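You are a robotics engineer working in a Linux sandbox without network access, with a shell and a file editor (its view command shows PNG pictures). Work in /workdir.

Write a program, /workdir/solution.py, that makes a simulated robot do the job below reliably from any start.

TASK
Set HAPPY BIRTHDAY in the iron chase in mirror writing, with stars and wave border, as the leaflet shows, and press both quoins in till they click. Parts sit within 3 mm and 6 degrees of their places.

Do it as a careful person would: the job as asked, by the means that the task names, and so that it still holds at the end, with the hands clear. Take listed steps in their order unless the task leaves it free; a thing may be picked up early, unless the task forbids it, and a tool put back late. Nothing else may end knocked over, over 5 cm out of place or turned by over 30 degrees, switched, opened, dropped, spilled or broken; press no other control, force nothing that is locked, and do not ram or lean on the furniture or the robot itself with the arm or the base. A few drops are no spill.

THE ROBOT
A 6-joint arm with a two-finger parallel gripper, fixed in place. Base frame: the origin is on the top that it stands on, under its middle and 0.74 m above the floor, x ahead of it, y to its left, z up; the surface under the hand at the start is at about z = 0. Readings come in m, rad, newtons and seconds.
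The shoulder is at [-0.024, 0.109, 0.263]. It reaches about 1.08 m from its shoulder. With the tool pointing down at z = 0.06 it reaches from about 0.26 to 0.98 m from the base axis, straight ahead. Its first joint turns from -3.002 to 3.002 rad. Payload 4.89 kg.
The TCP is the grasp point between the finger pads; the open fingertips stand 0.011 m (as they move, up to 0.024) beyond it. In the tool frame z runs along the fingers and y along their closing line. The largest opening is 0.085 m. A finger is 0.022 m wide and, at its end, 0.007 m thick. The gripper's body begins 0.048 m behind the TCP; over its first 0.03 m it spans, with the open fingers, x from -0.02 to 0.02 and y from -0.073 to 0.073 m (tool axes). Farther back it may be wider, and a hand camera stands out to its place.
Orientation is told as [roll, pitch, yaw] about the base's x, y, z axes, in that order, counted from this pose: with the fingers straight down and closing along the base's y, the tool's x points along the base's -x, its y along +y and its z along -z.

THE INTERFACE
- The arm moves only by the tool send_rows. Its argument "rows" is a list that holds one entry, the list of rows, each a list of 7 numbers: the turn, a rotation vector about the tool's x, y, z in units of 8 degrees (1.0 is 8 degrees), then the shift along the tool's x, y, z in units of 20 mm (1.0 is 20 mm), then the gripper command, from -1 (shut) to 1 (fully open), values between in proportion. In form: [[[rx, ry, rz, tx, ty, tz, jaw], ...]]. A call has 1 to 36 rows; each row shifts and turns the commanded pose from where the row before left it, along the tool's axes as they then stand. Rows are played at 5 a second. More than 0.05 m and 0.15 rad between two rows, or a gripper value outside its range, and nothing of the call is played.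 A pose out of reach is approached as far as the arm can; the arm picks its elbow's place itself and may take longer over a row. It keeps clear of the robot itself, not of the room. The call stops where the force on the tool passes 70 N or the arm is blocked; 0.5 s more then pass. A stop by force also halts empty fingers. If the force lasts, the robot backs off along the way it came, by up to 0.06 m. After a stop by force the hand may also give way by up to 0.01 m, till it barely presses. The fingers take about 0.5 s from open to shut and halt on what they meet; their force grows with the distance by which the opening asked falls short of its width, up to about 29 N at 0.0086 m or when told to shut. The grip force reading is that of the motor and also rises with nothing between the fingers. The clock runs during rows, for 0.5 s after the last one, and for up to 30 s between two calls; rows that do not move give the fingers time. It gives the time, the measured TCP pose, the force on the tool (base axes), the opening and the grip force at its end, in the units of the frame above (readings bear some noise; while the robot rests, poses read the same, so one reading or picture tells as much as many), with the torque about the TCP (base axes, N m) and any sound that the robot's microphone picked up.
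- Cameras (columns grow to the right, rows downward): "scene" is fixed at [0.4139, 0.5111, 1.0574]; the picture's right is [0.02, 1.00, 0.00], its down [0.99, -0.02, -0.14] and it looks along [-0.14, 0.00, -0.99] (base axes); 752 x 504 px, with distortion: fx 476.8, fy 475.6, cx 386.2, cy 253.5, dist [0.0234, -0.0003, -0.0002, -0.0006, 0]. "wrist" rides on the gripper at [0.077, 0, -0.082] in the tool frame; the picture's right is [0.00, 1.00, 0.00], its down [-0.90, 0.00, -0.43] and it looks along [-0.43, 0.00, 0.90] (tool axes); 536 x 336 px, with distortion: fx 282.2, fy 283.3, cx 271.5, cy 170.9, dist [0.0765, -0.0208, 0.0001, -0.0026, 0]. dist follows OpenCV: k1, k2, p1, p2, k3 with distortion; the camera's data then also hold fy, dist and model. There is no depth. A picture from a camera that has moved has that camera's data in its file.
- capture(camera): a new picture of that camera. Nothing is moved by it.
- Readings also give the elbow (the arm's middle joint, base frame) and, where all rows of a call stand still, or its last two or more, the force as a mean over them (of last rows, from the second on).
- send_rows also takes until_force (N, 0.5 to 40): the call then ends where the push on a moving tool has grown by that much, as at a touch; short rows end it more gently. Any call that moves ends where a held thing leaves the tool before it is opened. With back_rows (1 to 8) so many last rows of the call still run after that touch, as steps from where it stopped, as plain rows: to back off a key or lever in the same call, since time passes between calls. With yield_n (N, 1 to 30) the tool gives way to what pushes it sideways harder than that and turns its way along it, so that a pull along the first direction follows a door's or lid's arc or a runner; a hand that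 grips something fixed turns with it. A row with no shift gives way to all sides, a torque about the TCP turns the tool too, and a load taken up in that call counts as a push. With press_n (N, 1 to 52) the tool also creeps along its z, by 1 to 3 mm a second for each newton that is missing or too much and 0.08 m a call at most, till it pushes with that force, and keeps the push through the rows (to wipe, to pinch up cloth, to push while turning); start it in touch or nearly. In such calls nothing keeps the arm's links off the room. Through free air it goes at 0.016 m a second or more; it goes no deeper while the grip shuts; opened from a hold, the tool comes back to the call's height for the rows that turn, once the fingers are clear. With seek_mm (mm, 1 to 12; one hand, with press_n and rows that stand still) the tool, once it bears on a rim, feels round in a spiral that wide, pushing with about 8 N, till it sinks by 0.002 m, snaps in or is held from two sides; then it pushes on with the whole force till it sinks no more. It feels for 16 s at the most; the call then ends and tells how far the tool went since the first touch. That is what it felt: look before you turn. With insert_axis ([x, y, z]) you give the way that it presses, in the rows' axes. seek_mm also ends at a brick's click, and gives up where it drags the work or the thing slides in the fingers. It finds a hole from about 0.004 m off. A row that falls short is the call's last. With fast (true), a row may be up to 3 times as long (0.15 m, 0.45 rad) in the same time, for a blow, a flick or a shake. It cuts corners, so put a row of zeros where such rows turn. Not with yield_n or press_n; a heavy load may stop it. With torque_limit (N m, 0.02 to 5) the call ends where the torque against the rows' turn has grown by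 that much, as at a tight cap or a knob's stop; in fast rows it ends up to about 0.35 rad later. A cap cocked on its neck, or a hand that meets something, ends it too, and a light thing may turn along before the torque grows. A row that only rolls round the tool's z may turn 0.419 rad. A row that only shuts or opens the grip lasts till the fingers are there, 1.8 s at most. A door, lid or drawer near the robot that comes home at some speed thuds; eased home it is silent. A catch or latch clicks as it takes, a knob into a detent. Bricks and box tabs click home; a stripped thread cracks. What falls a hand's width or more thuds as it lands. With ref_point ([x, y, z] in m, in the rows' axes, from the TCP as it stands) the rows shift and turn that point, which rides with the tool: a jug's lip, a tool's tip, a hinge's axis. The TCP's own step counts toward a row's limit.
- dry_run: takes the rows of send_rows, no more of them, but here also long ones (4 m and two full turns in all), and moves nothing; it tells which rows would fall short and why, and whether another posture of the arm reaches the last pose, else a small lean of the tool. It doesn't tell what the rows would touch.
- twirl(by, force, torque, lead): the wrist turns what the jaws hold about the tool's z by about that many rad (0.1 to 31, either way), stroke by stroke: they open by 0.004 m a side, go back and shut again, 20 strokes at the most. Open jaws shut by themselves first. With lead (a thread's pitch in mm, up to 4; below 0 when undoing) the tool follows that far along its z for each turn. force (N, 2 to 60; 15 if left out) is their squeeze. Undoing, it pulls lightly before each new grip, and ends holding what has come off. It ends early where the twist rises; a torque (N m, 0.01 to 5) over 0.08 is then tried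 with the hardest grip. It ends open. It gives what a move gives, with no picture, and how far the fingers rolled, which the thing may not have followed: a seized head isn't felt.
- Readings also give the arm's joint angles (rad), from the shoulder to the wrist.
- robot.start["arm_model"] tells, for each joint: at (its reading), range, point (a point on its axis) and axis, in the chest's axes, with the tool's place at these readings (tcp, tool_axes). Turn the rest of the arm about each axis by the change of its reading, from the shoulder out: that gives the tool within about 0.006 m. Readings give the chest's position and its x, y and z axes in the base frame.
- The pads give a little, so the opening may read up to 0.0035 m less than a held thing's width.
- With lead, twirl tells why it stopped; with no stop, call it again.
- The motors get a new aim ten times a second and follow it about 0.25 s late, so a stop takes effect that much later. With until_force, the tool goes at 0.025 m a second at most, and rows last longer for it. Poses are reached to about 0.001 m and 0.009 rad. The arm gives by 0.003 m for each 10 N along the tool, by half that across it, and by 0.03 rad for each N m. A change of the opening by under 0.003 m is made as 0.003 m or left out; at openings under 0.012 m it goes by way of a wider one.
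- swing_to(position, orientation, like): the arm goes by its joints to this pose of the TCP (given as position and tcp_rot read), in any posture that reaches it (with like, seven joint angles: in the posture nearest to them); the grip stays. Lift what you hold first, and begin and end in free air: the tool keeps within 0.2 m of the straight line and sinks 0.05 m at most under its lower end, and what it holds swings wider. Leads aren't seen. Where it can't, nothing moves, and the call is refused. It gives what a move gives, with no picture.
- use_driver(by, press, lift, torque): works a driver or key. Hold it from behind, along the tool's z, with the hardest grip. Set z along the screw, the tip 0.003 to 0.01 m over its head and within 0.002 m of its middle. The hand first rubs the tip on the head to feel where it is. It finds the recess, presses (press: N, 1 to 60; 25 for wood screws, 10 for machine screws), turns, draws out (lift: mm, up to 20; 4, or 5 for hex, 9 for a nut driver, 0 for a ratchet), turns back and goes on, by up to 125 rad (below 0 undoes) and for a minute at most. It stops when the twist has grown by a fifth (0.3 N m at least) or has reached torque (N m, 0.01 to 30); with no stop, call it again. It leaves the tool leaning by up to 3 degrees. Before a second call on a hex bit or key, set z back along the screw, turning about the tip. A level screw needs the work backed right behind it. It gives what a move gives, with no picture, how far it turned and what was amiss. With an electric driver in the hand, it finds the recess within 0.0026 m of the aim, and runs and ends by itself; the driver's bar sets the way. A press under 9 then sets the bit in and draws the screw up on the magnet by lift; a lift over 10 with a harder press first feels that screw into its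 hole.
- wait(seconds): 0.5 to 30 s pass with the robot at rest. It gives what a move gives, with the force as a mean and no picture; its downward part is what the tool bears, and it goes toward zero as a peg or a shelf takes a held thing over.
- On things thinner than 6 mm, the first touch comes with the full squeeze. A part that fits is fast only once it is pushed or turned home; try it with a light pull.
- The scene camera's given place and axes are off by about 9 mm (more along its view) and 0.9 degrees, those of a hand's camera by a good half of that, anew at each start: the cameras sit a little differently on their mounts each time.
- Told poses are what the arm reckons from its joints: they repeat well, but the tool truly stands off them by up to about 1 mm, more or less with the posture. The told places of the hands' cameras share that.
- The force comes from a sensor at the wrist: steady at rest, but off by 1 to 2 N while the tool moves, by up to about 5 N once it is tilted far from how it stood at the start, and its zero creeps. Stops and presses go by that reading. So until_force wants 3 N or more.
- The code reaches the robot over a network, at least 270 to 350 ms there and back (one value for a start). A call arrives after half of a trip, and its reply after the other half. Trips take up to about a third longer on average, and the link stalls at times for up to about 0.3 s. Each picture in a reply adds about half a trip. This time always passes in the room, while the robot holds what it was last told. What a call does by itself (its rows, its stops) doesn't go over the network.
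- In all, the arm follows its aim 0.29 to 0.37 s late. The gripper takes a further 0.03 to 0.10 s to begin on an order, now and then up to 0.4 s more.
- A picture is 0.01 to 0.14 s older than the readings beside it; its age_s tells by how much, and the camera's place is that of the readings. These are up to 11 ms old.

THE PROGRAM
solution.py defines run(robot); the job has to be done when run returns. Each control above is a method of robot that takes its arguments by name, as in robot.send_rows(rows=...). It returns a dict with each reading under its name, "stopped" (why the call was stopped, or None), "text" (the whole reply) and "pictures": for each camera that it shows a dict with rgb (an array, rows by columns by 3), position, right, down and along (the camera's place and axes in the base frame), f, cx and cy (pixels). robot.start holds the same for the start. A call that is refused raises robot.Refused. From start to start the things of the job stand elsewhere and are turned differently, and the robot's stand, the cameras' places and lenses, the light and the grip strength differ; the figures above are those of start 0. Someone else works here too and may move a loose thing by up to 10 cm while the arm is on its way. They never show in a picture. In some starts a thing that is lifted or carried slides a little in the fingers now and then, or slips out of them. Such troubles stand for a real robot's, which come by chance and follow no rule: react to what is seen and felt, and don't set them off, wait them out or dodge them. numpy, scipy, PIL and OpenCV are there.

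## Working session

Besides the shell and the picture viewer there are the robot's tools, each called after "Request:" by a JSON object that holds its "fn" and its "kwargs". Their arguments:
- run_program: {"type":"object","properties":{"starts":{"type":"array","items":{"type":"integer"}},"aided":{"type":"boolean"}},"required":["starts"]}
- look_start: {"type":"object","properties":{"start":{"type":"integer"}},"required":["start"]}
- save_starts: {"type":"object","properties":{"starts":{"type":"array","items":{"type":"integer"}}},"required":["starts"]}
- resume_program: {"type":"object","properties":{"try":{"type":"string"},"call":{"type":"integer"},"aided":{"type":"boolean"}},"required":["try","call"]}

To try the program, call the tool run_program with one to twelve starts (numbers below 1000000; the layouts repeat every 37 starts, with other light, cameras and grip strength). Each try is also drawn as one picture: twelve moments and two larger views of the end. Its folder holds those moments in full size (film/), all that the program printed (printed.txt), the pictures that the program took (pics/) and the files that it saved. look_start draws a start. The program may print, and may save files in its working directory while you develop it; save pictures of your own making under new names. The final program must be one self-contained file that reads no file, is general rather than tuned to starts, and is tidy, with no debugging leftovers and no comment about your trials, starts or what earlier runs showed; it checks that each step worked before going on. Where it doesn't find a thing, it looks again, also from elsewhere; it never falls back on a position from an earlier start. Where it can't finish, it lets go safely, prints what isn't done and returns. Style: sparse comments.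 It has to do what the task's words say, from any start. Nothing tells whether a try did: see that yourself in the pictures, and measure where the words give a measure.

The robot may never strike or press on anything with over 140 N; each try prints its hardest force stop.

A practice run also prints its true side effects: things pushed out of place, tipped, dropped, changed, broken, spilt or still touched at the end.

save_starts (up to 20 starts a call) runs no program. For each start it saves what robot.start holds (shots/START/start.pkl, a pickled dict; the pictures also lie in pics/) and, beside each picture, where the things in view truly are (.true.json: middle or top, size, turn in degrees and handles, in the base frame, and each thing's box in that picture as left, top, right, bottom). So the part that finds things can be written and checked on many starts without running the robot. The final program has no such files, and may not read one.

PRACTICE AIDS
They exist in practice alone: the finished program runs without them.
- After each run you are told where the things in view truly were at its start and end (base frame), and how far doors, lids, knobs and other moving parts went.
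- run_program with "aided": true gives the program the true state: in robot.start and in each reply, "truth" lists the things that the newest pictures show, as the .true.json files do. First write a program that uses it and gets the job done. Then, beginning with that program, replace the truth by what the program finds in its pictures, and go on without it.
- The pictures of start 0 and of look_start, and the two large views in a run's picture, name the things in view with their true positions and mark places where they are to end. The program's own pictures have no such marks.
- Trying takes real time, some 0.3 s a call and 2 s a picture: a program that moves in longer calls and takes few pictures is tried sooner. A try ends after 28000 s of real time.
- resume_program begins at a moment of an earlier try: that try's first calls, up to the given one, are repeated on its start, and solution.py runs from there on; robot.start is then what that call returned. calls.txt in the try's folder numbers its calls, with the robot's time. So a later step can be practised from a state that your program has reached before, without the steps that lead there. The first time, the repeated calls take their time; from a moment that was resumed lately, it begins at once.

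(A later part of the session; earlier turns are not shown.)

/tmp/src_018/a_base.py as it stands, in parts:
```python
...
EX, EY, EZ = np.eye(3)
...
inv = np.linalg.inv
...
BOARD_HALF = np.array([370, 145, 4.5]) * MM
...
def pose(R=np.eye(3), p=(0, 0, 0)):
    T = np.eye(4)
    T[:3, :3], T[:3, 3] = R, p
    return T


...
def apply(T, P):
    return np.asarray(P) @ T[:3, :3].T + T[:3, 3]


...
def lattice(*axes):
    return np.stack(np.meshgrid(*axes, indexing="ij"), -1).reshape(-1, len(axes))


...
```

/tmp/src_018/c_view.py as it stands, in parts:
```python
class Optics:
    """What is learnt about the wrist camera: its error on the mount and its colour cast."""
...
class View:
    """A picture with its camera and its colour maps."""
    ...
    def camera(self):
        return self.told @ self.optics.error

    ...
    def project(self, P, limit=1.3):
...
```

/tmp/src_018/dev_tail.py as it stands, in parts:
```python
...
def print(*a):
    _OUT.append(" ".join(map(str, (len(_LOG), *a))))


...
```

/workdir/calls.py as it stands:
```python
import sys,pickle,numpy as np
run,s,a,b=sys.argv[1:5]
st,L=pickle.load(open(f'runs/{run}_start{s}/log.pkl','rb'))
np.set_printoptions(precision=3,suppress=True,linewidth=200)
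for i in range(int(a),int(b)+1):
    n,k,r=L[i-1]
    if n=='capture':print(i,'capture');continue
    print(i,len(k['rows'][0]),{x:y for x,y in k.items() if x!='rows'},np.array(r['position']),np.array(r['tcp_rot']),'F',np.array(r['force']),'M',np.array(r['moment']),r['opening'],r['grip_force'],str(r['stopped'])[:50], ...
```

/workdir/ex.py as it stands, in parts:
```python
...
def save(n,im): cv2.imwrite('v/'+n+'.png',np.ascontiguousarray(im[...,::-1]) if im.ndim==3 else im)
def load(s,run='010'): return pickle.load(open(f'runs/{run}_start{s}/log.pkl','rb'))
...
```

View /workdir/v/m.png

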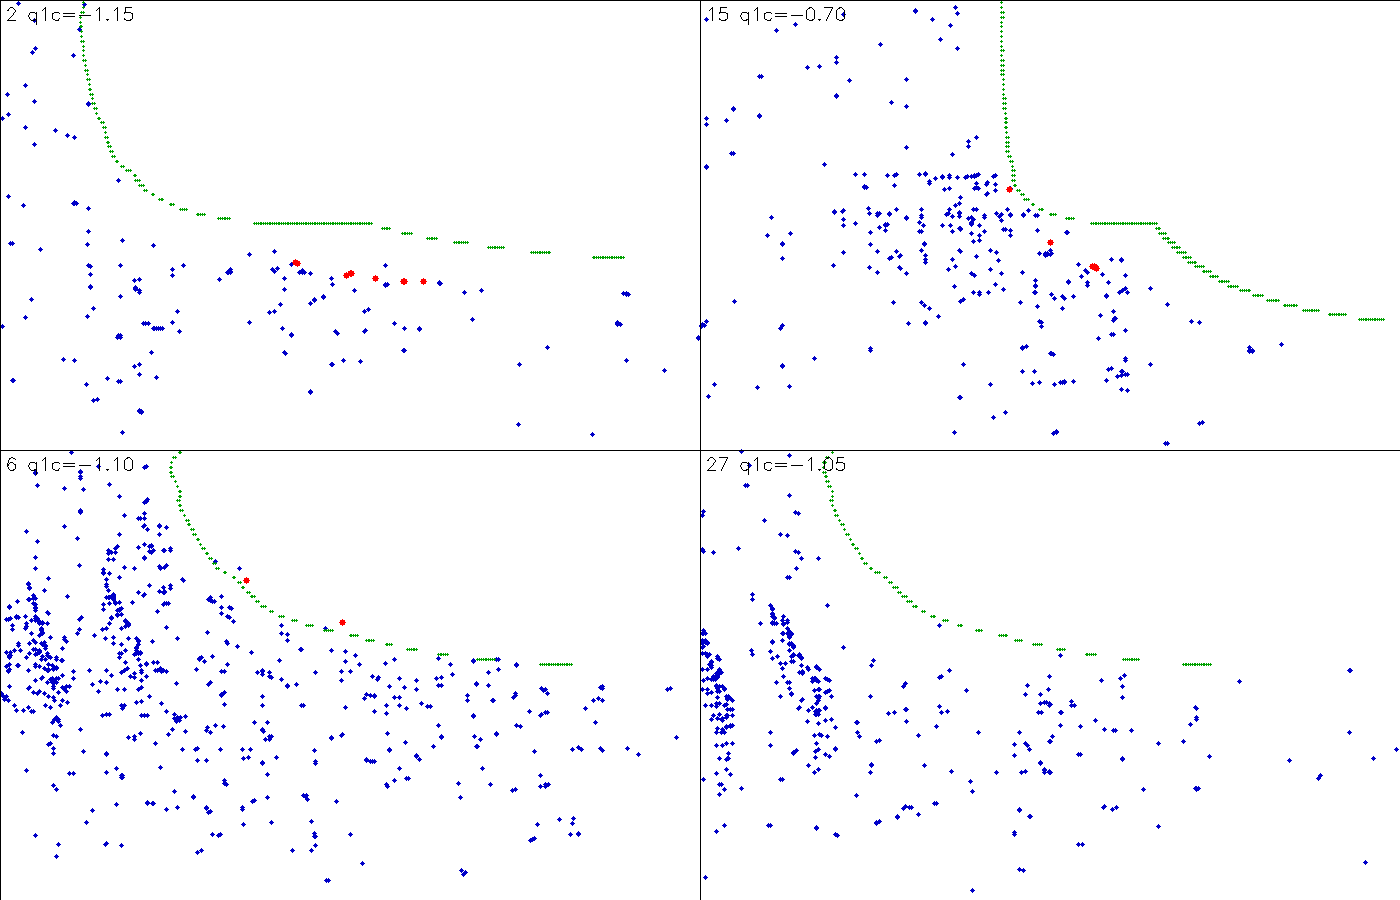

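```bash
cd /workdir && export OMP_NUM_THREADS=1 && cat > t30.py <<'EOF'
exec(open('/workdir/rp.py').read())
out=pickle.load(open('/tmp/shelf.pkl','rb'));BO={s%37:B for (run,s),(B,o,R) in out.items()};ims=[]
for s in (2,15,6,27):
    st=pickle.load(open(f'shots/{s}/start.pkl','rb'));v=View(st['pictures']['scene'],Optics());im=v.rgb.copy();bench=BO[s]@pose(p=-EZ*BOARD_HALF[2])
    for z,c in ((.57,(255,0,0)),):
        for u in v.project(apply(bench,lattice(np.arange(-.7,.7,.02),(.07,),(z,)))):cv2.circle(im,tuple(u.astype(int)),1,c,-1)
    print(s,apply(inv(bench),v.camera[:3,3]));ims.append(cv2.resize(im,(752,504)))
save('m',np.vstack([np.hstack(ims[:2]),np.hstack(ims[2:])]))
EOF
python3 t30.py
```

```text
2 [ 0.467 -0.404  0.869]
15 [ 0.501 -0.487  0.879]
6 [ 0.029 -0.383  1.03 ]
27 [ 0.138 -0.252  0.543]
```

View /workdir/v/m.png

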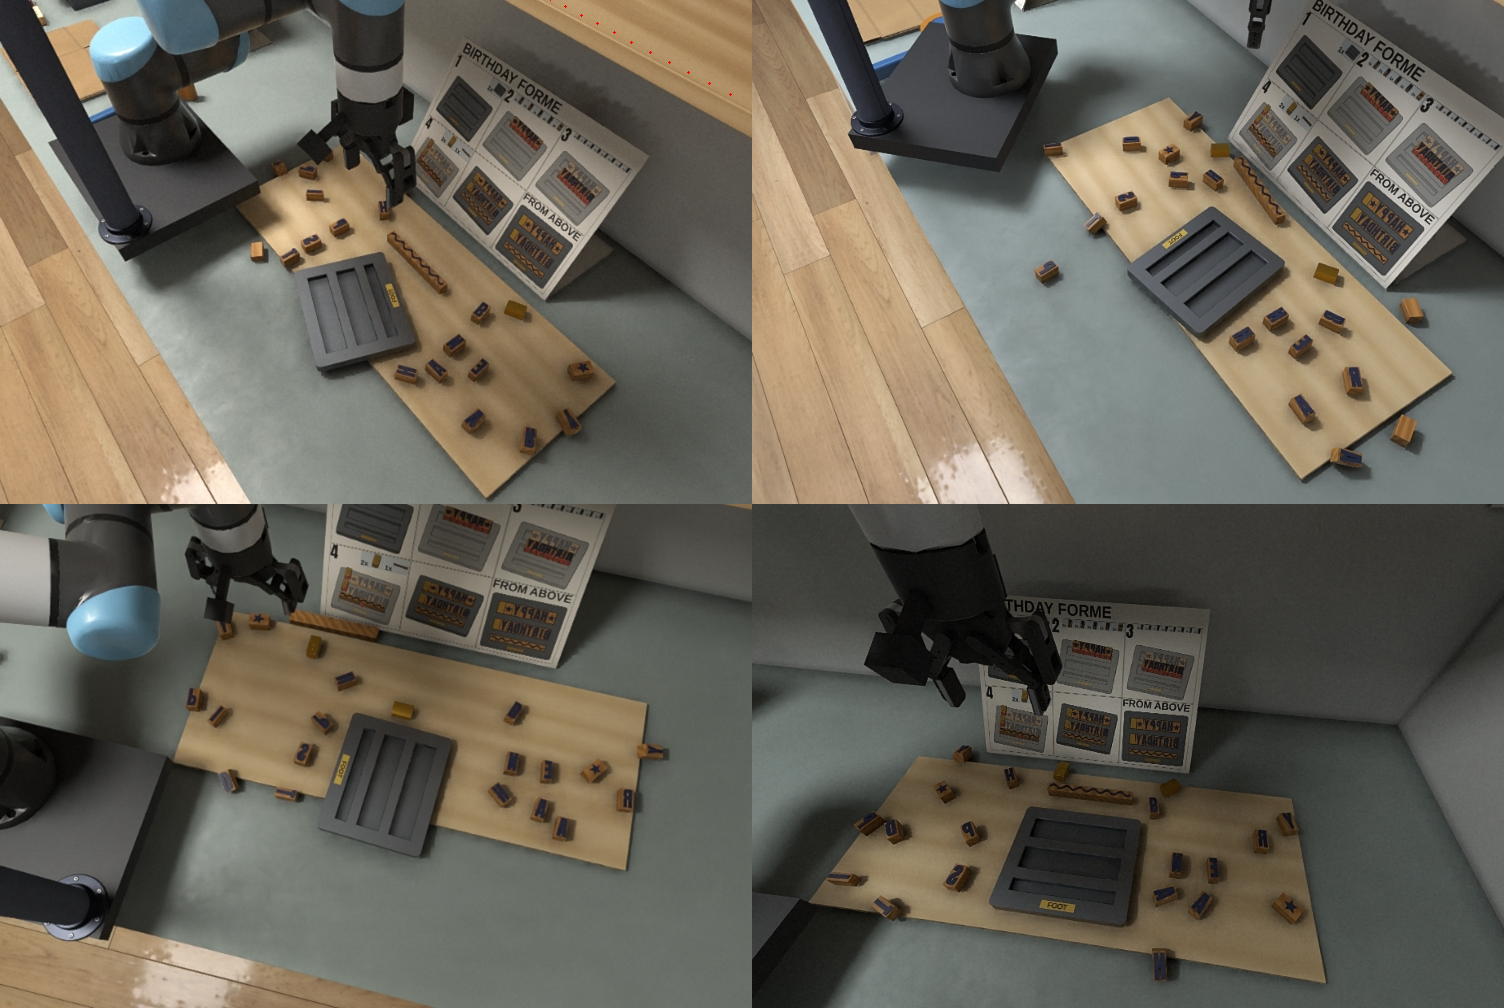

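```bash
cd /workdir && export OMP_NUM_THREADS=1 && python3 - <<'EOF'
import pickle,numpy as np
out=pickle.load(open('/tmp/shelf.pkl','rb'))
np.set_printoptions(precision=3,suppress=True,linewidth=200)
B,o,R=out['018',15]
for q,e,b,i in R:
    if (q[0]>-.72 and q[1]>.425) or (q[0]>-.76 and q[1]>.58): print(i,q,e,'BLOCKED'*b)
EOF
python3 calls.py 018 15 174 180 | cut -c1-200;python3 calls.py 018 15 537 540 | cut -c1-200; python3 calls.py 018 15 684 692 | cut -c1-200
```

```text
36 [-0.668  0.445  0.     2.248  3.061  1.831 -2.553] [ 0.208 -0.108  0.646] 
47 [-0.592  1.1    0.     0.735  1.363  1.538  2.361] [ 0.378 -0.206  0.456] 
53 [-0.595  1.114  0.     0.693  1.463  1.573  1.028] [ 0.38  -0.208  0.45 ] 
54 [-0.572  1.114  0.     0.707  1.344  1.581  1.101] [ 0.384 -0.201  0.45 ] 
61 [-0.688  1.26   0.     0.504  1.883  1.689  2.149] [ 0.377 -0.251  0.393] 
156 [-0.621  0.454  0.     2.649  3.06   1.049  1.477] [ 0.216 -0.103  0.645] 
157 [-0.621  0.456  0.     2.649  3.061  1.049  1.478] [ 0.216 -0.103  0.645] 
174 [-0.744  0.604  0.     1.838  2.442  1.578  1.442] [ 0.242 -0.158  0.613] 
175 [-0.744  0.604  0.     1.841  2.443  1.578  1.443] [ 0.242 -0.158  0.613] 
176 [-0.744  0.604  0.     1.838  2.442  1.578  1.445] [ 0.243 -0.158  0.613] 
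177 [-0.744  0.604  0.     1.841  2.443  1.578  1.445] [ 0.243 -0.158  0.613] 
178 [-0.745  0.602  0.     1.843  2.445  1.578  1.443] [ 0.242 -0.158  0.613] BLOCKED
180 [-0.698  0.468  0.     1.765  2.112  1.826 -1.494] [ 0.211 -0.118  0.642] 
209 [-0.562  1.155  0.     0.665  1.689  1.454  0.702] [ 0.393 -0.201  0.434] 
211 [-0.564  1.215  0.     0.693  1.778  1.449  0.737] [ 0.4   -0.207  0.411] 
212 [-0.562  1.22   0.     0.681  1.766  1.454  0.74 ] [ 0.401 -0.207  0.409] 
213 [-0.564  1.155  0.     0.665  1.689  1.454  0.738] [ 0.393 -0.202  0.434] 
227 [-0.747  1.236  0.     0.581  1.976  1.499 -0.405] [ 0.359 -0.268  0.403] 
229 [-0.747  1.309  0.     0.576  2.046  1.499 -0.403] [ 0.366 -0.274  0.373] 
230 [-0.747  1.309  0.     0.576  2.046  1.499 -0.405] [ 0.366 -0.274  0.373] 
231 [-0.747  1.244  0.     0.565  1.97   1.497 -0.407] [ 0.36  -0.268  0.399] 
274 [-0.635  1.073  0.     0.78   1.522  1.679  2.852] [ 0.365 -0.216  0.466] 
276 [-0.634  1.136  0.     0.806  1.607  1.677  2.854] [ 0.375 -0.223  0.442] 
277 [-0.634  1.136  0.     0.806  1.609  1.677  2.854] [ 0.375 -0.223  0.442] 
278 [-0.635  1.08   0.     0.771  1.513  1.672  2.85 ] [ 0.366 -0.217  0.464] 
365 [-0.632  0.456  0.     2.318  2.772  1.391  1.571] [ 0.215 -0.105  0.645] 
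366 [-0.632  0.456  0.     2.318  2.773  1.391  1.571] [ 0.215 -0.105  0.645] 
402 [-0.661  0.433  0.     1.984  1.976  1.518  0.11 ] [ 0.205 -0.104  0.649] 
463 [-0.712  0.468  0.     2.004  2.496  1.58   1.47 ] [ 0.21  -0.12   0.642] 
465 [-0.714  0.515  0.     2.026  2.574  1.566  1.47 ] [ 0.222 -0.132  0.633] 
466 [-0.714  0.546  0.     2.028  2.611  1.566  1.47 ] [ 0.232 -0.14   0.626] 
467 [-0.716  0.546  0.     2.03   2.613  1.564  1.468] [ 0.231 -0.14   0.626] 
475 [-0.625  1.086  0.     1.007  0.887  1.26   0.115] [ 0.369 -0.214  0.461] 
477 [-0.625  1.171  0.     0.99   0.953  1.258  0.115] [ 0.382 -0.223  0.429] 
478 [-0.625  1.171  0.     0.99   0.953  1.258  0.117] [ 0.382 -0.223  0.429] 
479 [-0.625  1.087  0.     1.002  0.883  1.258  0.117] [ 0.369 -0.214  0.461] 
519 [-0.658  0.429  0.     1.983  1.97   1.518  0.112] [ 0.205 -0.103  0.649] 
539 [-0.651  0.44   0.     2.229  2.431  1.044  2.258] [ 0.208 -0.104  0.648] BLOCKED
545 [-0.7    0.466  0.     1.766  2.112  1.826 -1.494] [ 0.21  -0.118  0.643] 
560 [-0.649  0.438  0.     2.257  2.454  1.04   0.686] [ 0.208 -0.103  0.648] BLOCKED
566 [-0.703  0.468  0.     1.766  2.112  1.822 -1.497] [ 0.21  -0.118  0.642] 
581 [-0.653  0.44   0.     2.224  2.414  1.04  -0.894] [ 0.208 -0.104  0.647] BLOCKED
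587 [-0.705  0.464  0.     1.768  2.115  1.817 -1.501] [ 0.21  -0.118  0.643] 
602 [-0.648  0.436  0.     2.251  2.443  1.045 -2.463] [ 0.207 -0.103  0.648] BLOCKED
608 [-0.705  0.466  0.     1.766  2.115  1.817 -1.503] [ 0.21  -0.119  0.643] 
632 [-0.703  0.466  0.     1.765  2.114  1.826 -1.497] [ 0.21  -0.118  0.643] 
675 [-0.7    0.475  0.     1.752  2.103  1.824 -1.496] [ 0.213 -0.12   0.641] 
689 [-0.681  0.511  0.     1.993  2.525  1.597 -0.063] [ 0.226 -0.125  0.634] 
690 [-0.682  0.511  0.     1.993  2.527  1.597 -0.063] [ 0.226 -0.126  0.634] 
691 [-0.7    0.49   0.     2.002  2.515  1.595 -0.08 ] [ 0.217 -0.124  0.638] BLOCKED
693 [-0.705  0.468  0.     1.765  2.112  1.822 -1.499] [ 0.211 -0.119  0.642] 
174 6 {'until_force': 7} [ 0.587 -0.304  0.071] [ 0.    -0.005 -2.185] F [ 1.1 -0.4 -0.2] M [0.05 0.16 0.01] 0.034 29.7 None 
175 1 {} [ 0.585 -0.303  0.07 ] [-0.004 -0.005 -2.187] F [ 0.8  0.2 -0.4] M [-0.05  0.1   0.01] 0.034 29.4 None 
176 1 {} [ 0.587 -0.304  0.071] [ 0.    -0.005 -2.187] F [ 0.9 -0.8  0. ] M [0.11 0.1  0.  ] 0.034 29.3 None 
177 1 {} [ 0.586 -0.303  0.07 ] [-0.002 -0.005 -2.187] F [-0.2 -0.2 -0.2] M [ 0.02 -0.04  0.  ] 0.034 29.8 None 
178 19 {'until_force': 4} [ 0.585 -0.304  0.071] [ 0.    -0.005 -2.189] F [ 0.1 -0.3 -0.3] M [0.03 0.   0.  ] 0.034 29.3 stopped in row 1: the arm was blocked (upper arm o 
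179 4 {} [ 0.586 -0.303  0.124] [-0.002 -0.005 -2.189] F [ 1.4 -0.3  0. ] M [0.04 0.18 0.01] 0.034 29.4 None 
180 23 {} [ 0.545 -0.312  0.157] [0.105 0.262 0.826] F [0.7 0.4 0.4] M [-0.06  0.06  0.01] 0.034 29.7 None 
537 capture
538 31 {} [ 0.548 -0.055  0.095] [-0.534  0.225 -3.038] F [ 0.9 -0.6  1. ] M [0.02 0.1  0.09] 0.0 16.9 None 
539 11 {'until_force': 6} [ 0.539 -0.043  0.072] [-0.531  0.232 -3.037] F [1.4 0.3 1.3] M [-0.11  0.2   0.12] 0.0 16.9 stopped in row 10: the arm was blocked (upper arm  
540 4 {} [ 0.531 -0.072  0.118] [-0.531  0.232 -3.037] F [ 1.4 -0.1  1.1] M [-0.05  0.18  0.1 ] 0.0 17.8 None 
684 8 {'press_n': 25} [ 0.603 -0.28   0.063] [-0.18   0.011  2.524] F [-6.4  1.2 25.5] M [0.29 0.42 0.05] 0.0 23.5 None snap
685 4 {} [ 0.597 -0.285  0.107] [-0.186  0.014  2.524] F [ 0.9 -0.7  0. ] M [ 0.11  0.12 -0.01] 0.0 23.3 None 
686 24 {} [ 0.565 -0.241  0.128] [-0.021 -0.021 -0.628] F [ 1.1 -0.1  0. ] M [ 0.    0.14 -0.04] 0.0 23.3 None 
687 2 {} [ 0.565 -0.241  0.128] [-0.021 -0.021 -0.628] F [ 0.8 -0.4  0.1] M [ 0.04  0.09 -0.04] 0.0 22.7 None 
688 1 {} [ 0.564 -0.243  0.131] [-0.028 -0.014 -0.618] F [ 1.  -0.3  0.6] M [ 0.04  0.12 -0.05] 0.0 23.4 None 
689 12 {'until_force': 8} [ 0.565 -0.245  0.08 ] [-0.028 -0.021 -0.618] F [ 0.9 -0.2  1.6] M [ 0.02  0.11 -0.03] 0.0 22.9 None 
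690 1 {} [ 0.564 -0.245  0.079] [-0.028 -0.021 -0.618] F [ 0.9 -0.4  1.9] M [ 0.07  0.12 -0.03] 0.0 23.0 None 
691 1 {} [ 0.557 -0.252  0.086] [-0.026 -0.021 -0.619] F [ 0.9 -0.4  0.4] M [ 0.04  0.13 -0.04] 0.0 22.8 stopped in row 1: the arm was blocked (upper arm o 
692 4 {} [ 0.557 -0.25   0.141] [-0.026 -0.021 -0.619] F [ 0.6 -0.3  0.5] M [ 0.02  0.07 -0.04] 0.0 23.0 None 
```

```bash
cd /workdir; pgrep -af t21; ls; wc -l src/*.py
```

```text
__pycache__
benches.pkl
board1.py
boards.pkl
build.sh
cal0.pkl
cal10.pkl
cal_3.pkl
cal_b.pkl
cal_l.pkl
calls.py
dev.py
ex.py
exp_lib.py
faces.pkl
fit1.py
glyph.pkl
letters.pkl
mont.py
o1.txt
o2.txt
pics
rp.py
runs
sh.py
shots
solution.py
src
start0
stats.py
sub.py
t1.py
t10.py
t11.py
t12.py
t13.py
t14.py
t15.py
t16.py
t17.py
t18.py
t19.py
t2.py
t20.py
t21.py
t22.py
t23.py
t24.py
t25.py
t26.py
t27.py
t28.py
t29.py
t3.py
t30.py
t4.py
t5.py
t6.py
t7.py
t8.py
t9.py
t_cal.py
t_glyph.py
t_id.py
t_plan.py
t_plan2.py
tr.sh
und.py
v
    84 src/a_base.py
   298 src/b_arm.py
   270 src/c_view.py
   148 src/d_bench.py
    60 src/dev_tail.py
   175 src/e_parts.py
    67 src/exp_data.py
    27 src/exp_dry.py
    33 src/exp_head.py
    59 src/exp_survey.py
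   370 src/f_world.py
   258 src/g_plan.py
   443 src/h_job.py
  2292 total
```

```bash
cd /workdir; cat src/a_base.py src/b_arm.py
```

```text
"""Sets HAPPY BIRTHDAY in the chase, with stars and wave border, and locks it with both quoins."""
from functools import cache, cached_property
from itertools import islice

import cv2
import numpy as np
from scipy.ndimage import gaussian_filter1d, map_coordinates, minimum_filter1d
from scipy.spatial.transform import Rotation

MM = 1e-3
DEG = np.pi / 180
EX, EY, EZ = np.eye(3)
DOWN = np.diag([-1.0, 1.0, -1.0])
inv = np.linalg.inv
norm = np.linalg.norm

BOARD_HALF = np.array([370, 145, 4.5]) * MM
CHASE_HALF = np.array([100.6, 84, 9.5]) * MM
LEAFLET_SLOPE = 60 * DEG
TRAVEL_FLOOR = 0.05


class Trouble(Exception):
    """A step did not work out."""


def turn(axis, angle):
    return Rotation.from_rotvec(np.asarray(axis, float) * angle).as_matrix()


def pose(R=np.eye(3), p=(0, 0, 0)):
    T = np.eye(4)
    T[:3, :3], T[:3, 3] = R, p
    return T


HALF_TURN = pose(turn(EZ, np.pi))


def shifted(T, d):
    return pose(T[:3, :3], T[:3, 3] + d)


def twist(x):
    return pose(Rotation.from_rotvec(x[:3]).as_matrix(), x[3:])


def untwist(T):
    return np.r_[Rotation.from_matrix(T[:3, :3]).as_rotvec(), T[:3, 3]]


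def apply(T, P):
    return np.asarray(P) @ T[:3, :3].T + T[:3, 3]


def unit(v):
    return v / np.maximum(norm(v, axis=-1, keepdims=True), 1e-12)


def align(a, b):
    """The least rotation that takes direction a to direction b."""
    axis = np.cross(a + 1e-9 * EX, b)
    return turn(unit(axis), np.arctan2(norm(axis), a @ b))


def lattice(*axes):
    return np.stack(np.meshgrid(*axes, indexing="ij"), -1).reshape(-1, len(axes))


def corners(half):
    return lattice(*[(-h, h) for h in half])


def box(low, high, frame=np.eye(4)):
    """A box as the pose of its middle and its half sizes."""
    return frame @ pose(p=np.add(low, high) / 2), np.subtract(high, low) / 2


def box_distance(body, P):
    T, half = body
    d = np.abs((P - T[:3, 3]) @ T[:3, :3]) - half
    return norm(np.maximum(d, 0), axis=-1) + np.minimum(d.max(-1), 0)


def fingertip(opening):
    """How far the fingertips stand beyond the TCP."""
    return np.sqrt(0.0575 ** 2 - (opening / 2 - 0.0057) ** 2) - 0.033


def hand_balls(opening):
    """The hand as balls (x, y, z, radius) in the tool frame; the camera comes last."""
    y, z = opening / 2 / MM, fingertip(opening) / MM
    finger = np.vstack([
        lattice(np.linspace(-11, 11, 5), (y, y + 7), (z, z - 6), (0,)),
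        lattice((-7.5, 0, 7.5), (y + 3.5,), z - np.array([4, 10, 16, 23, 30]), (3.7,)),
        *[lattice((-7.5, 0, 7.5), (y + 2.8 + back / 2,), (z - back,), (3.7,)) for back in (9, 16, 23, 30, 37)],
        lattice((-7, 7), (y + 9,), (z - 37,), (7,)),
        lattice((-12, 12), (y + 8,), (z - 46,), (8,)),
        lattice((-8, 8), (y + 25,), (z - 51,), (8,)),
        lattice((-6, 6), (y / 2 + 43,), (z / 2 - 61,), (9,)),
        lattice((-6, 6), (60,), (-73 - y / 3,), (10,)),
        lattice((-8, 8), (y / 2 + 14,), (z / 2 - 62,), (13,))])
    body = np.vstack([
        lattice((0,), (-22, 0, 22), (-78,), (24,)),
        lattice((0,), (0,), (-115, -145, -175, -205), (43,)),
        lattice((-43,), (-7, 7), (-90, -108), (13,)),
        [(55, 0, -108, 12), (82, 0, -93, 25)]])
    return np.vstack([finger, finger * (1, -1, 1, 1), body]) * MM


class Kinematics:
    """Closed-form model of the arm in its elbow-up posture."""

    WRIST, FOREARM, UPPER_ARM = np.s_[:7], np.s_[4:14], np.s_[14:22]
    RADII = np.array([50] * 7 + [46] * 4 + [58] * 3 + [62] * 8 + [22] * 10) * MM

    def __init__(self, start):
        model = start["arm_model"]
        point, side = np.array(model["point"]), np.array(model["axis"][1])
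        tool_z = np.array(model["tool_axes"])[2]
        self.origin = start["chest position"] + point[0]
        self.upper = norm(np.cross(point[3] - point[1], side))
        self.fore = norm(np.cross(point[4] - point[3], side))
        self.offset = (point[6] - point[0]) @ side
        self.neck = norm(np.cross(point[5] - point[6], tool_z))
        self.hand = (model["tcp"] - point[5]) @ tool_z
        self.limits = np.delete(model["range"], 2, 0) + [
            (0.1, -0.1), (0.1, -0.1), (0.25, -0.1), (0.1, -0.1), (3.4, -0.3), (0.06, -0.06)]

    def solve(self, T):
        """Joint angles, whether they are allowed, and the links as balls, for a stack of poses."""
        z = T[:, :3, 2]
        wrist = T[:, :3, 3] - self.hand * z - self.origin
        reach = np.hypot(wrist[:, 0], wrist[:, 1])
        q1 = np.arctan2(wrist[:, 1], wrist[:, 0]) - np.arcsin(np.minimum(self.offset / reach, 1))
        ahead = np.c_[np.cos(q1), np.sin(q1), 0 * q1]
        side = np.cross(EZ, ahead)
        neck = unit(np.cross(side, z))
        knuckle = wrist + self.neck * neck - self.offset * side
        r, h = (knuckle * ahead).sum(1), knuckle[:, 2]
        bend = (r * r + h * h - self.upper ** 2 - self.fore ** 2) / (2 * self.upper * self.fore)
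        q3 = np.arccos(np.clip(bend, -1, 1))
        q2 = np.arctan2(r, h) - np.arctan2(self.fore * np.sin(q3), self.upper + self.fore * np.cos(q3))
        q4 = q2 + q3 - np.arctan2(neck[:, 2], -(neck * ahead).sum(1))
        q5 = np.arccos(np.clip((side * z).sum(1), -1, 1))
        q6 = np.arctan2(-(T[:, :3, 1] * neck).sum(1), (T[:, :3, 0] * neck).sum(1))
        q = np.c_[q1, q2, q3, q4, q5, q6]
        allowed = ((q > self.limits[:, 0]) & (q < self.limits[:, 1])).all(1) & (r > 0.08)
        elbow = self.upper * (ahead * np.sin(q2)[:, None] + EZ * np.cos(q2)[:, None])
        links = [wrist, wrist - 0.02 * z, wrist + 0.05 * neck]
        links += [knuckle + s * side for s in (self.offset, 0.09, 0.04, -0.01)]
        links += [knuckle + s * (elbow - knuckle) for s in (0.15, 0.35, 0.55, 0.75, 0.88, 1)]
        links += [elbow + 0.07 * side] + [s * elbow + 0.145 * side for s in (0, 0.2, 0.4, 0.6, 0.7, 0.8, 0.9, 1)]
        links += [elbow + 0.205 * side + 0.04 * (ahead * np.cos(a) + EZ * np.sin(a)) for a in np.arange(10) * 36 * DEG]
        return q, allowed, np.stack(links, 1) + self.origin

    def forward(self, q):
        """The tool's poses for a stack of joint angles."""
        q1, q2, q3, q4, q5, q6 = q.T[..., None]
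        ahead = EX * np.cos(q1) + EY * np.sin(q1)
        side = np.cross(EZ, ahead)
        knuckle = sum(length * (ahead * np.sin(a) + EZ * np.cos(a)) for length, a in ((self.upper, q2), (self.fore, q2 + q3)))
        neck = EZ * np.sin(q2 + q3 - q4) - ahead * np.cos(q2 + q3 - q4)
        z = side * np.cos(q5) + np.cross(neck, side) * np.sin(q5)
        x = neck * np.cos(q6) + np.cross(z, neck) * np.sin(q6)
        T = np.tile(np.eye(4), (len(q), 1, 1))
        T[:, :3] = np.stack([x, np.cross(z, x), z, self.origin + knuckle + self.offset * side - self.neck * neck + self.hand * z], -1)
        return T

    def with_last_joint(self, T, q6):
        now = self.solve(T)[0][:, 5]
        return T @ np.array([pose(turn(EZ, a)) for a in q6 - now])


class Arm:
    """Moves the hand, and keeps it and the links off the stand and the boxes in self.room."""

    STAND = [box((-0.13, -0.226, 0), (0.156, 0.116, 0.106)), box((-0.125, -0.217, 0), (-0.051, -0.143, 1))]

    def __init__(self, robot):
        self.robot, self.state = robot, robot.start
        self.model = Kinematics(robot.start)
        self.aim = self.tool
        self.jaw = self.opening
        self.load = np.zeros((0, 4))
        self.room, self.shunned, self.clicks = [], [], 0

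    @property
    def tool(self):
        return pose(Rotation.from_euler("xyz", self.state["tcp_rot"]).as_matrix() @ DOWN, self.state["position"])

    @property
    def opening(self):
        return self.state["opening"]

    @property
    def give(self):
        """How far the force on the tool bends it away from its commanded place."""
        R = self.tool[:3, :3]
        return R @ (self.state["force"] @ R * (0.15, 0.15, 0.3)) * MM

    def follow(self, path, jaw=None, **options):
        """Plays the poses as rows; gives the reason for a stop, or None."""
        if jaw is not None:
            self.jaw = jaw
        command = float(np.clip(self.jaw / 0.0425 - 1, -1, 1))
        for i in range(0, len(path), 36):
            chain = [self.aim, *path[i:i + 36]]
            steps = [untwist(inv(a) @ b) for a, b in zip(chain, chain[1:])]
            rows = [[*map(float, s[:3] / (8 * DEG)), *map(float, s[3:] / 0.02), command] for s in steps]
            self.state = self.robot.send_rows(rows=[rows], **options)
            self.clicks += any(sound in str(self.state.get("heard")) for sound in ("snap", "click"))
            stopped = self.state["stopped"] or ("out of reach" if "out of reach" in self.state["text"] else None)
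            if stopped and "row's line" in stopped:
                self.aim = self.nearest_on(chain)
            elif stopped:
                self.aim = self.tool
            else:
                self.aim = shifted(self.tool, -self.give) if "press_n" in options else chain[-1]
            if stopped:
                return stopped
        return None

    def nearest_on(self, chain):
        here, spots = self.tool[:3, 3], []
        for a, b in zip(chain, chain[1:]):
            d = b[:3, 3] - a[:3, 3]
            spots.append(shifted(a, d * np.clip((here - a[:3, 3]) @ d / max(d @ d, 1e-12), 0, 1)))
        return min(spots, key=lambda T: norm(T[:3, 3] - here))

    @staticmethod
    def line(start, end, step=0.03):
        spin = Rotation.from_matrix(start[:3, :3].T @ end[:3, :3]).as_rotvec()
        d = end[:3, 3] - start[:3, 3]
        n = int(max(norm(d) / step, norm(spin) / 0.13)) + 1
        return [pose(start[:3, :3] @ turn(spin, s), start[:3, 3] + d * s) for s in np.arange(1, n + 1) / n]

    def move(self, goal, step=0.03, jaw=None, **options):
        return self.follow(self.line(self.aim, goal, step), jaw, **options)

    def grip(self, opening):
        self.follow([self.aim] * 2, opening)

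    def clearance(self, poses, opening, boxes=(), floor=0.0, load=None):
        """The least gap of hand, load and links to their surroundings for each pose; -1 out of reach."""
        poses, model = np.asarray(poses), self.model
        q, allowed, links = model.solve(poses)
        balls = hand_balls(opening) if load is None else np.vstack([load, hand_balls(opening)])
        gap = np.full(len(poses), -1.0)
        if not allowed.any():
            return gap
        poses, q, links = poses[allowed], q[allowed], links[allowed]
        hand = balls[:, :3] @ poses[:, :3, :3].transpose(0, 2, 1) + poses[:, None, :3, 3]
        P, radius = np.concatenate([hand, links], 1), np.r_[balls[:, 3], model.RADII]
        gaps = [(P[..., 2] - radius).min(1) - floor]
        low, high = P.min(0) - radius[:, None] - 0.03, P.max(0) + radius[:, None] + 0.03
        for T, half in [*self.STAND, *self.room, *boxes]:
            extent = np.abs(T[:3, :3]) @ half
            near = ((low < T[:3, 3] + extent) & (high > T[:3, 3] - extent)).all(1)
            if near.any():
                gaps.append((box_distance((T, half), P[:, near]) - radius[near]).min(1))
        end = np.s_[len(balls) - 13:len(balls) + model.WRIST.stop]
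        gaps.append((norm(P[:, :end.stop, :2] - model.origin[:2], axis=-1) - radius[:end.stop]).min(1) - 0.07)
        for mine, others in ((np.s_[len(balls) - 1:len(balls)], model.FOREARM), (end, model.UPPER_ARM)):
            apart = norm(P[:, mine, None] - links[:, None, others], axis=-1) - radius[mine, None] - model.RADII[others]
            gaps.append(apart.min((1, 2)))
        gaps += [0.2 * (norm(q - failed, axis=1) - 0.08) for failed in self.shunned]
        gap[allowed] = np.min(gaps, 0)
        return gap

    def shun(self, T):
        """Keeps later plans away from a pose that did not work out."""
        self.shunned.append(self.model.solve(T[None])[0][0])

    def sweep(self, start, end):
        """A path round the base on which the last joint turns evenly and so stays in its range."""
        q6 = self.model.solve(np.array([start, end]))[0][:, 5]
        a, b = (T[:3, 3] - self.model.origin * (1, 1, 0) for T in (start, end))
        tilt = Rotation.from_matrix(align(start[:3, 2], end[:3, 2])).as_rotvec()
        n = int(max(norm(b - a) / 0.04, np.hypot(norm(tilt), q6[1] - q6[0]) / 0.13)) + 1
        while True:
            s = np.arange(n + 1)[:, None] / n
            places = a + (b - a) * s
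            places[:, :2] = unit(places[:, :2]) * (norm(a[:2]) * (1 - s) + norm(b[:2]) * s) + self.model.origin[:2]
            path = np.array([pose(turn(tilt, t) @ start[:3, :3], p) for t, p in zip(s, places)])
            path = self.model.with_last_joint(path, q6[0] + (q6[1] - q6[0]) * s[:, 0])
            steps = np.array([untwist(inv(p) @ q) for p, q in zip(path, path[1:])])
            excess = max(norm(steps[:, :3], axis=1).max() / 0.145, norm(steps[:, 3:], axis=1).max() / 0.045)
            if excess < 1 or n > 200:
                return list(path[1:])
            n = int(n * min(excess, 2)) + 1

    def swing(self, a, b):
        """A path on which all joints turn evenly."""
        n = int(np.abs(b - a) @ (1, 1, 1, 1, 1, 1) / 0.14 + np.abs(b - a) @ (1, 0.9, 0.5, 0.3, 0.3, 0) / 0.06) + 1
        return list(self.model.forward(np.linspace(a, b, n + 1)[1:]))

    def explore(self, goal, passable):
        """Grows trees of joint angles from both ends till they meet; gives the shortened path, or None."""
        chance, ends = np.random.default_rng(len(self.shunned)), self.model.solve(np.array([self.aim, goal]))[0]
        low, high = np.clip([ends.min(0) - 0.7, ends.max(0) + 0.7], *self.model.limits.T)
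        trees = [[[q]] for q in ends]

        def linked(a, b):
            path = np.array([self.model.forward(a[None])[0], *self.swing(a, b)])
            return np.abs(np.diff(self.model.solve(path)[0], axis=0)).max() < 0.2 and passable(path)

        def nearest(tree, q):
            return min(tree, key=lambda branch: norm(branch[-1] - q))

        for k in range(500):
            wish = chance.uniform(low, high)
            branch = nearest(trees[k % 2], wish)
            q = branch[-1] + (wish - branch[-1]) * min(chance.uniform(0.1, 0.8) / norm(wish - branch[-1]), 1)
            if not linked(branch[-1], q):
                continue
            trees[k % 2].append([*branch, q])
            head, tail = (nearest(tree, q) for tree in trees)
            if linked(head[-1], tail[-1]):
                stops, path = head + tail[::-1], []
                while len(stops) > 1:
                    far = next((i for i in range(len(stops) - 1, 1, -1) if linked(stops[0], stops[i])), 1)
                    path, stops = path + self.swing(stops[0], stops[far]), stops[far:]
                return path
        return None

    def route(self, goal, boxes=()):
        opening = max(self.opening, self.jaw)
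        needed = min(0.008, self.clearance([goal], opening, boxes, TRAVEL_FLOOR, self.load)[0] - 0.001)

        def passable(path):
            """Free all along, or getting freer and freer from a tight start."""
            gap = self.clearance(path, opening, boxes, TRAVEL_FLOOR, self.load)
            return gap[-1] > -1 and (gap > np.minimum(np.maximum.accumulate(gap) - 0.0005, needed)).all()

        if needed > -1:
            for rise in (0, 0.015, 0.04, 0.09):
                stops = [self.aim, *[shifted(T, EZ * rise) for T in (self.aim, goal) if rise], goal]
                path = [T for a, b in zip(stops, stops[1:]) for T in self.sweep(a, b)]
                if passable([self.aim, *path]):
                    return path
            path = self.explore(goal, passable)
            if path:
                return path
        self.shun(goal)
        raise Trouble("no free path")

    def travel(self, goal, boxes=(), jaw=None):
        """Goes through free air; there the commanded pose is the measured one, whatever earlier pushes left."""
        if jaw is not None:
            self.jaw = jaw
        for _ in range(3):
            path = [self.aim, *self.route(goal, boxes)]
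            stopped = self.follow(path[1:])
            if stopped:
                if "left the tool" not in stopped:
                    self.back_out(path, "blocked" in stopped)
                raise Trouble(stopped)
            miss = untwist(inv(self.aim) @ self.tool)
            if norm(miss[3:]) < 0.003:
                self.aim = self.aim @ twist(0.15 * miss)
                return
            log("short", miss)
            self.follow([self.aim] * 2)
            self.aim = self.tool
        raise Trouble("the arm fell short")

    def back_out(self, path, blocked):
        """Goes a little way back along a path on which the arm was stopped."""
        k = np.argmin([norm(untwist(inv(T) @ self.tool) * (0.3, 0.3, 0.3, 1, 1, 1)) for T in path])
        log("BACK OUT", self.state["text"][:400], np.array(self.state["joint angles"]).tolist())
        self.shun(path[min(k + 1, len(path) - 1)])
        self.follow(self.line(self.aim, path[max(k - 1, 0)]) + path[max(k - 3, 0):max(k - 1, 0)][::-1])
        if blocked:
            self.room[1:] = [(T, half + 0.005) for T, half in self.room[1:]]

    def effort(self, poses):
        """Roughly the seconds that it takes to get to each pose."""
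        q = self.model.solve(np.array([self.aim, *poses]))[0]
        return (np.abs(q[1:] - q[0]) * (2, 1, 1, 1.2, 1.2, 1.4)).max(1)
```

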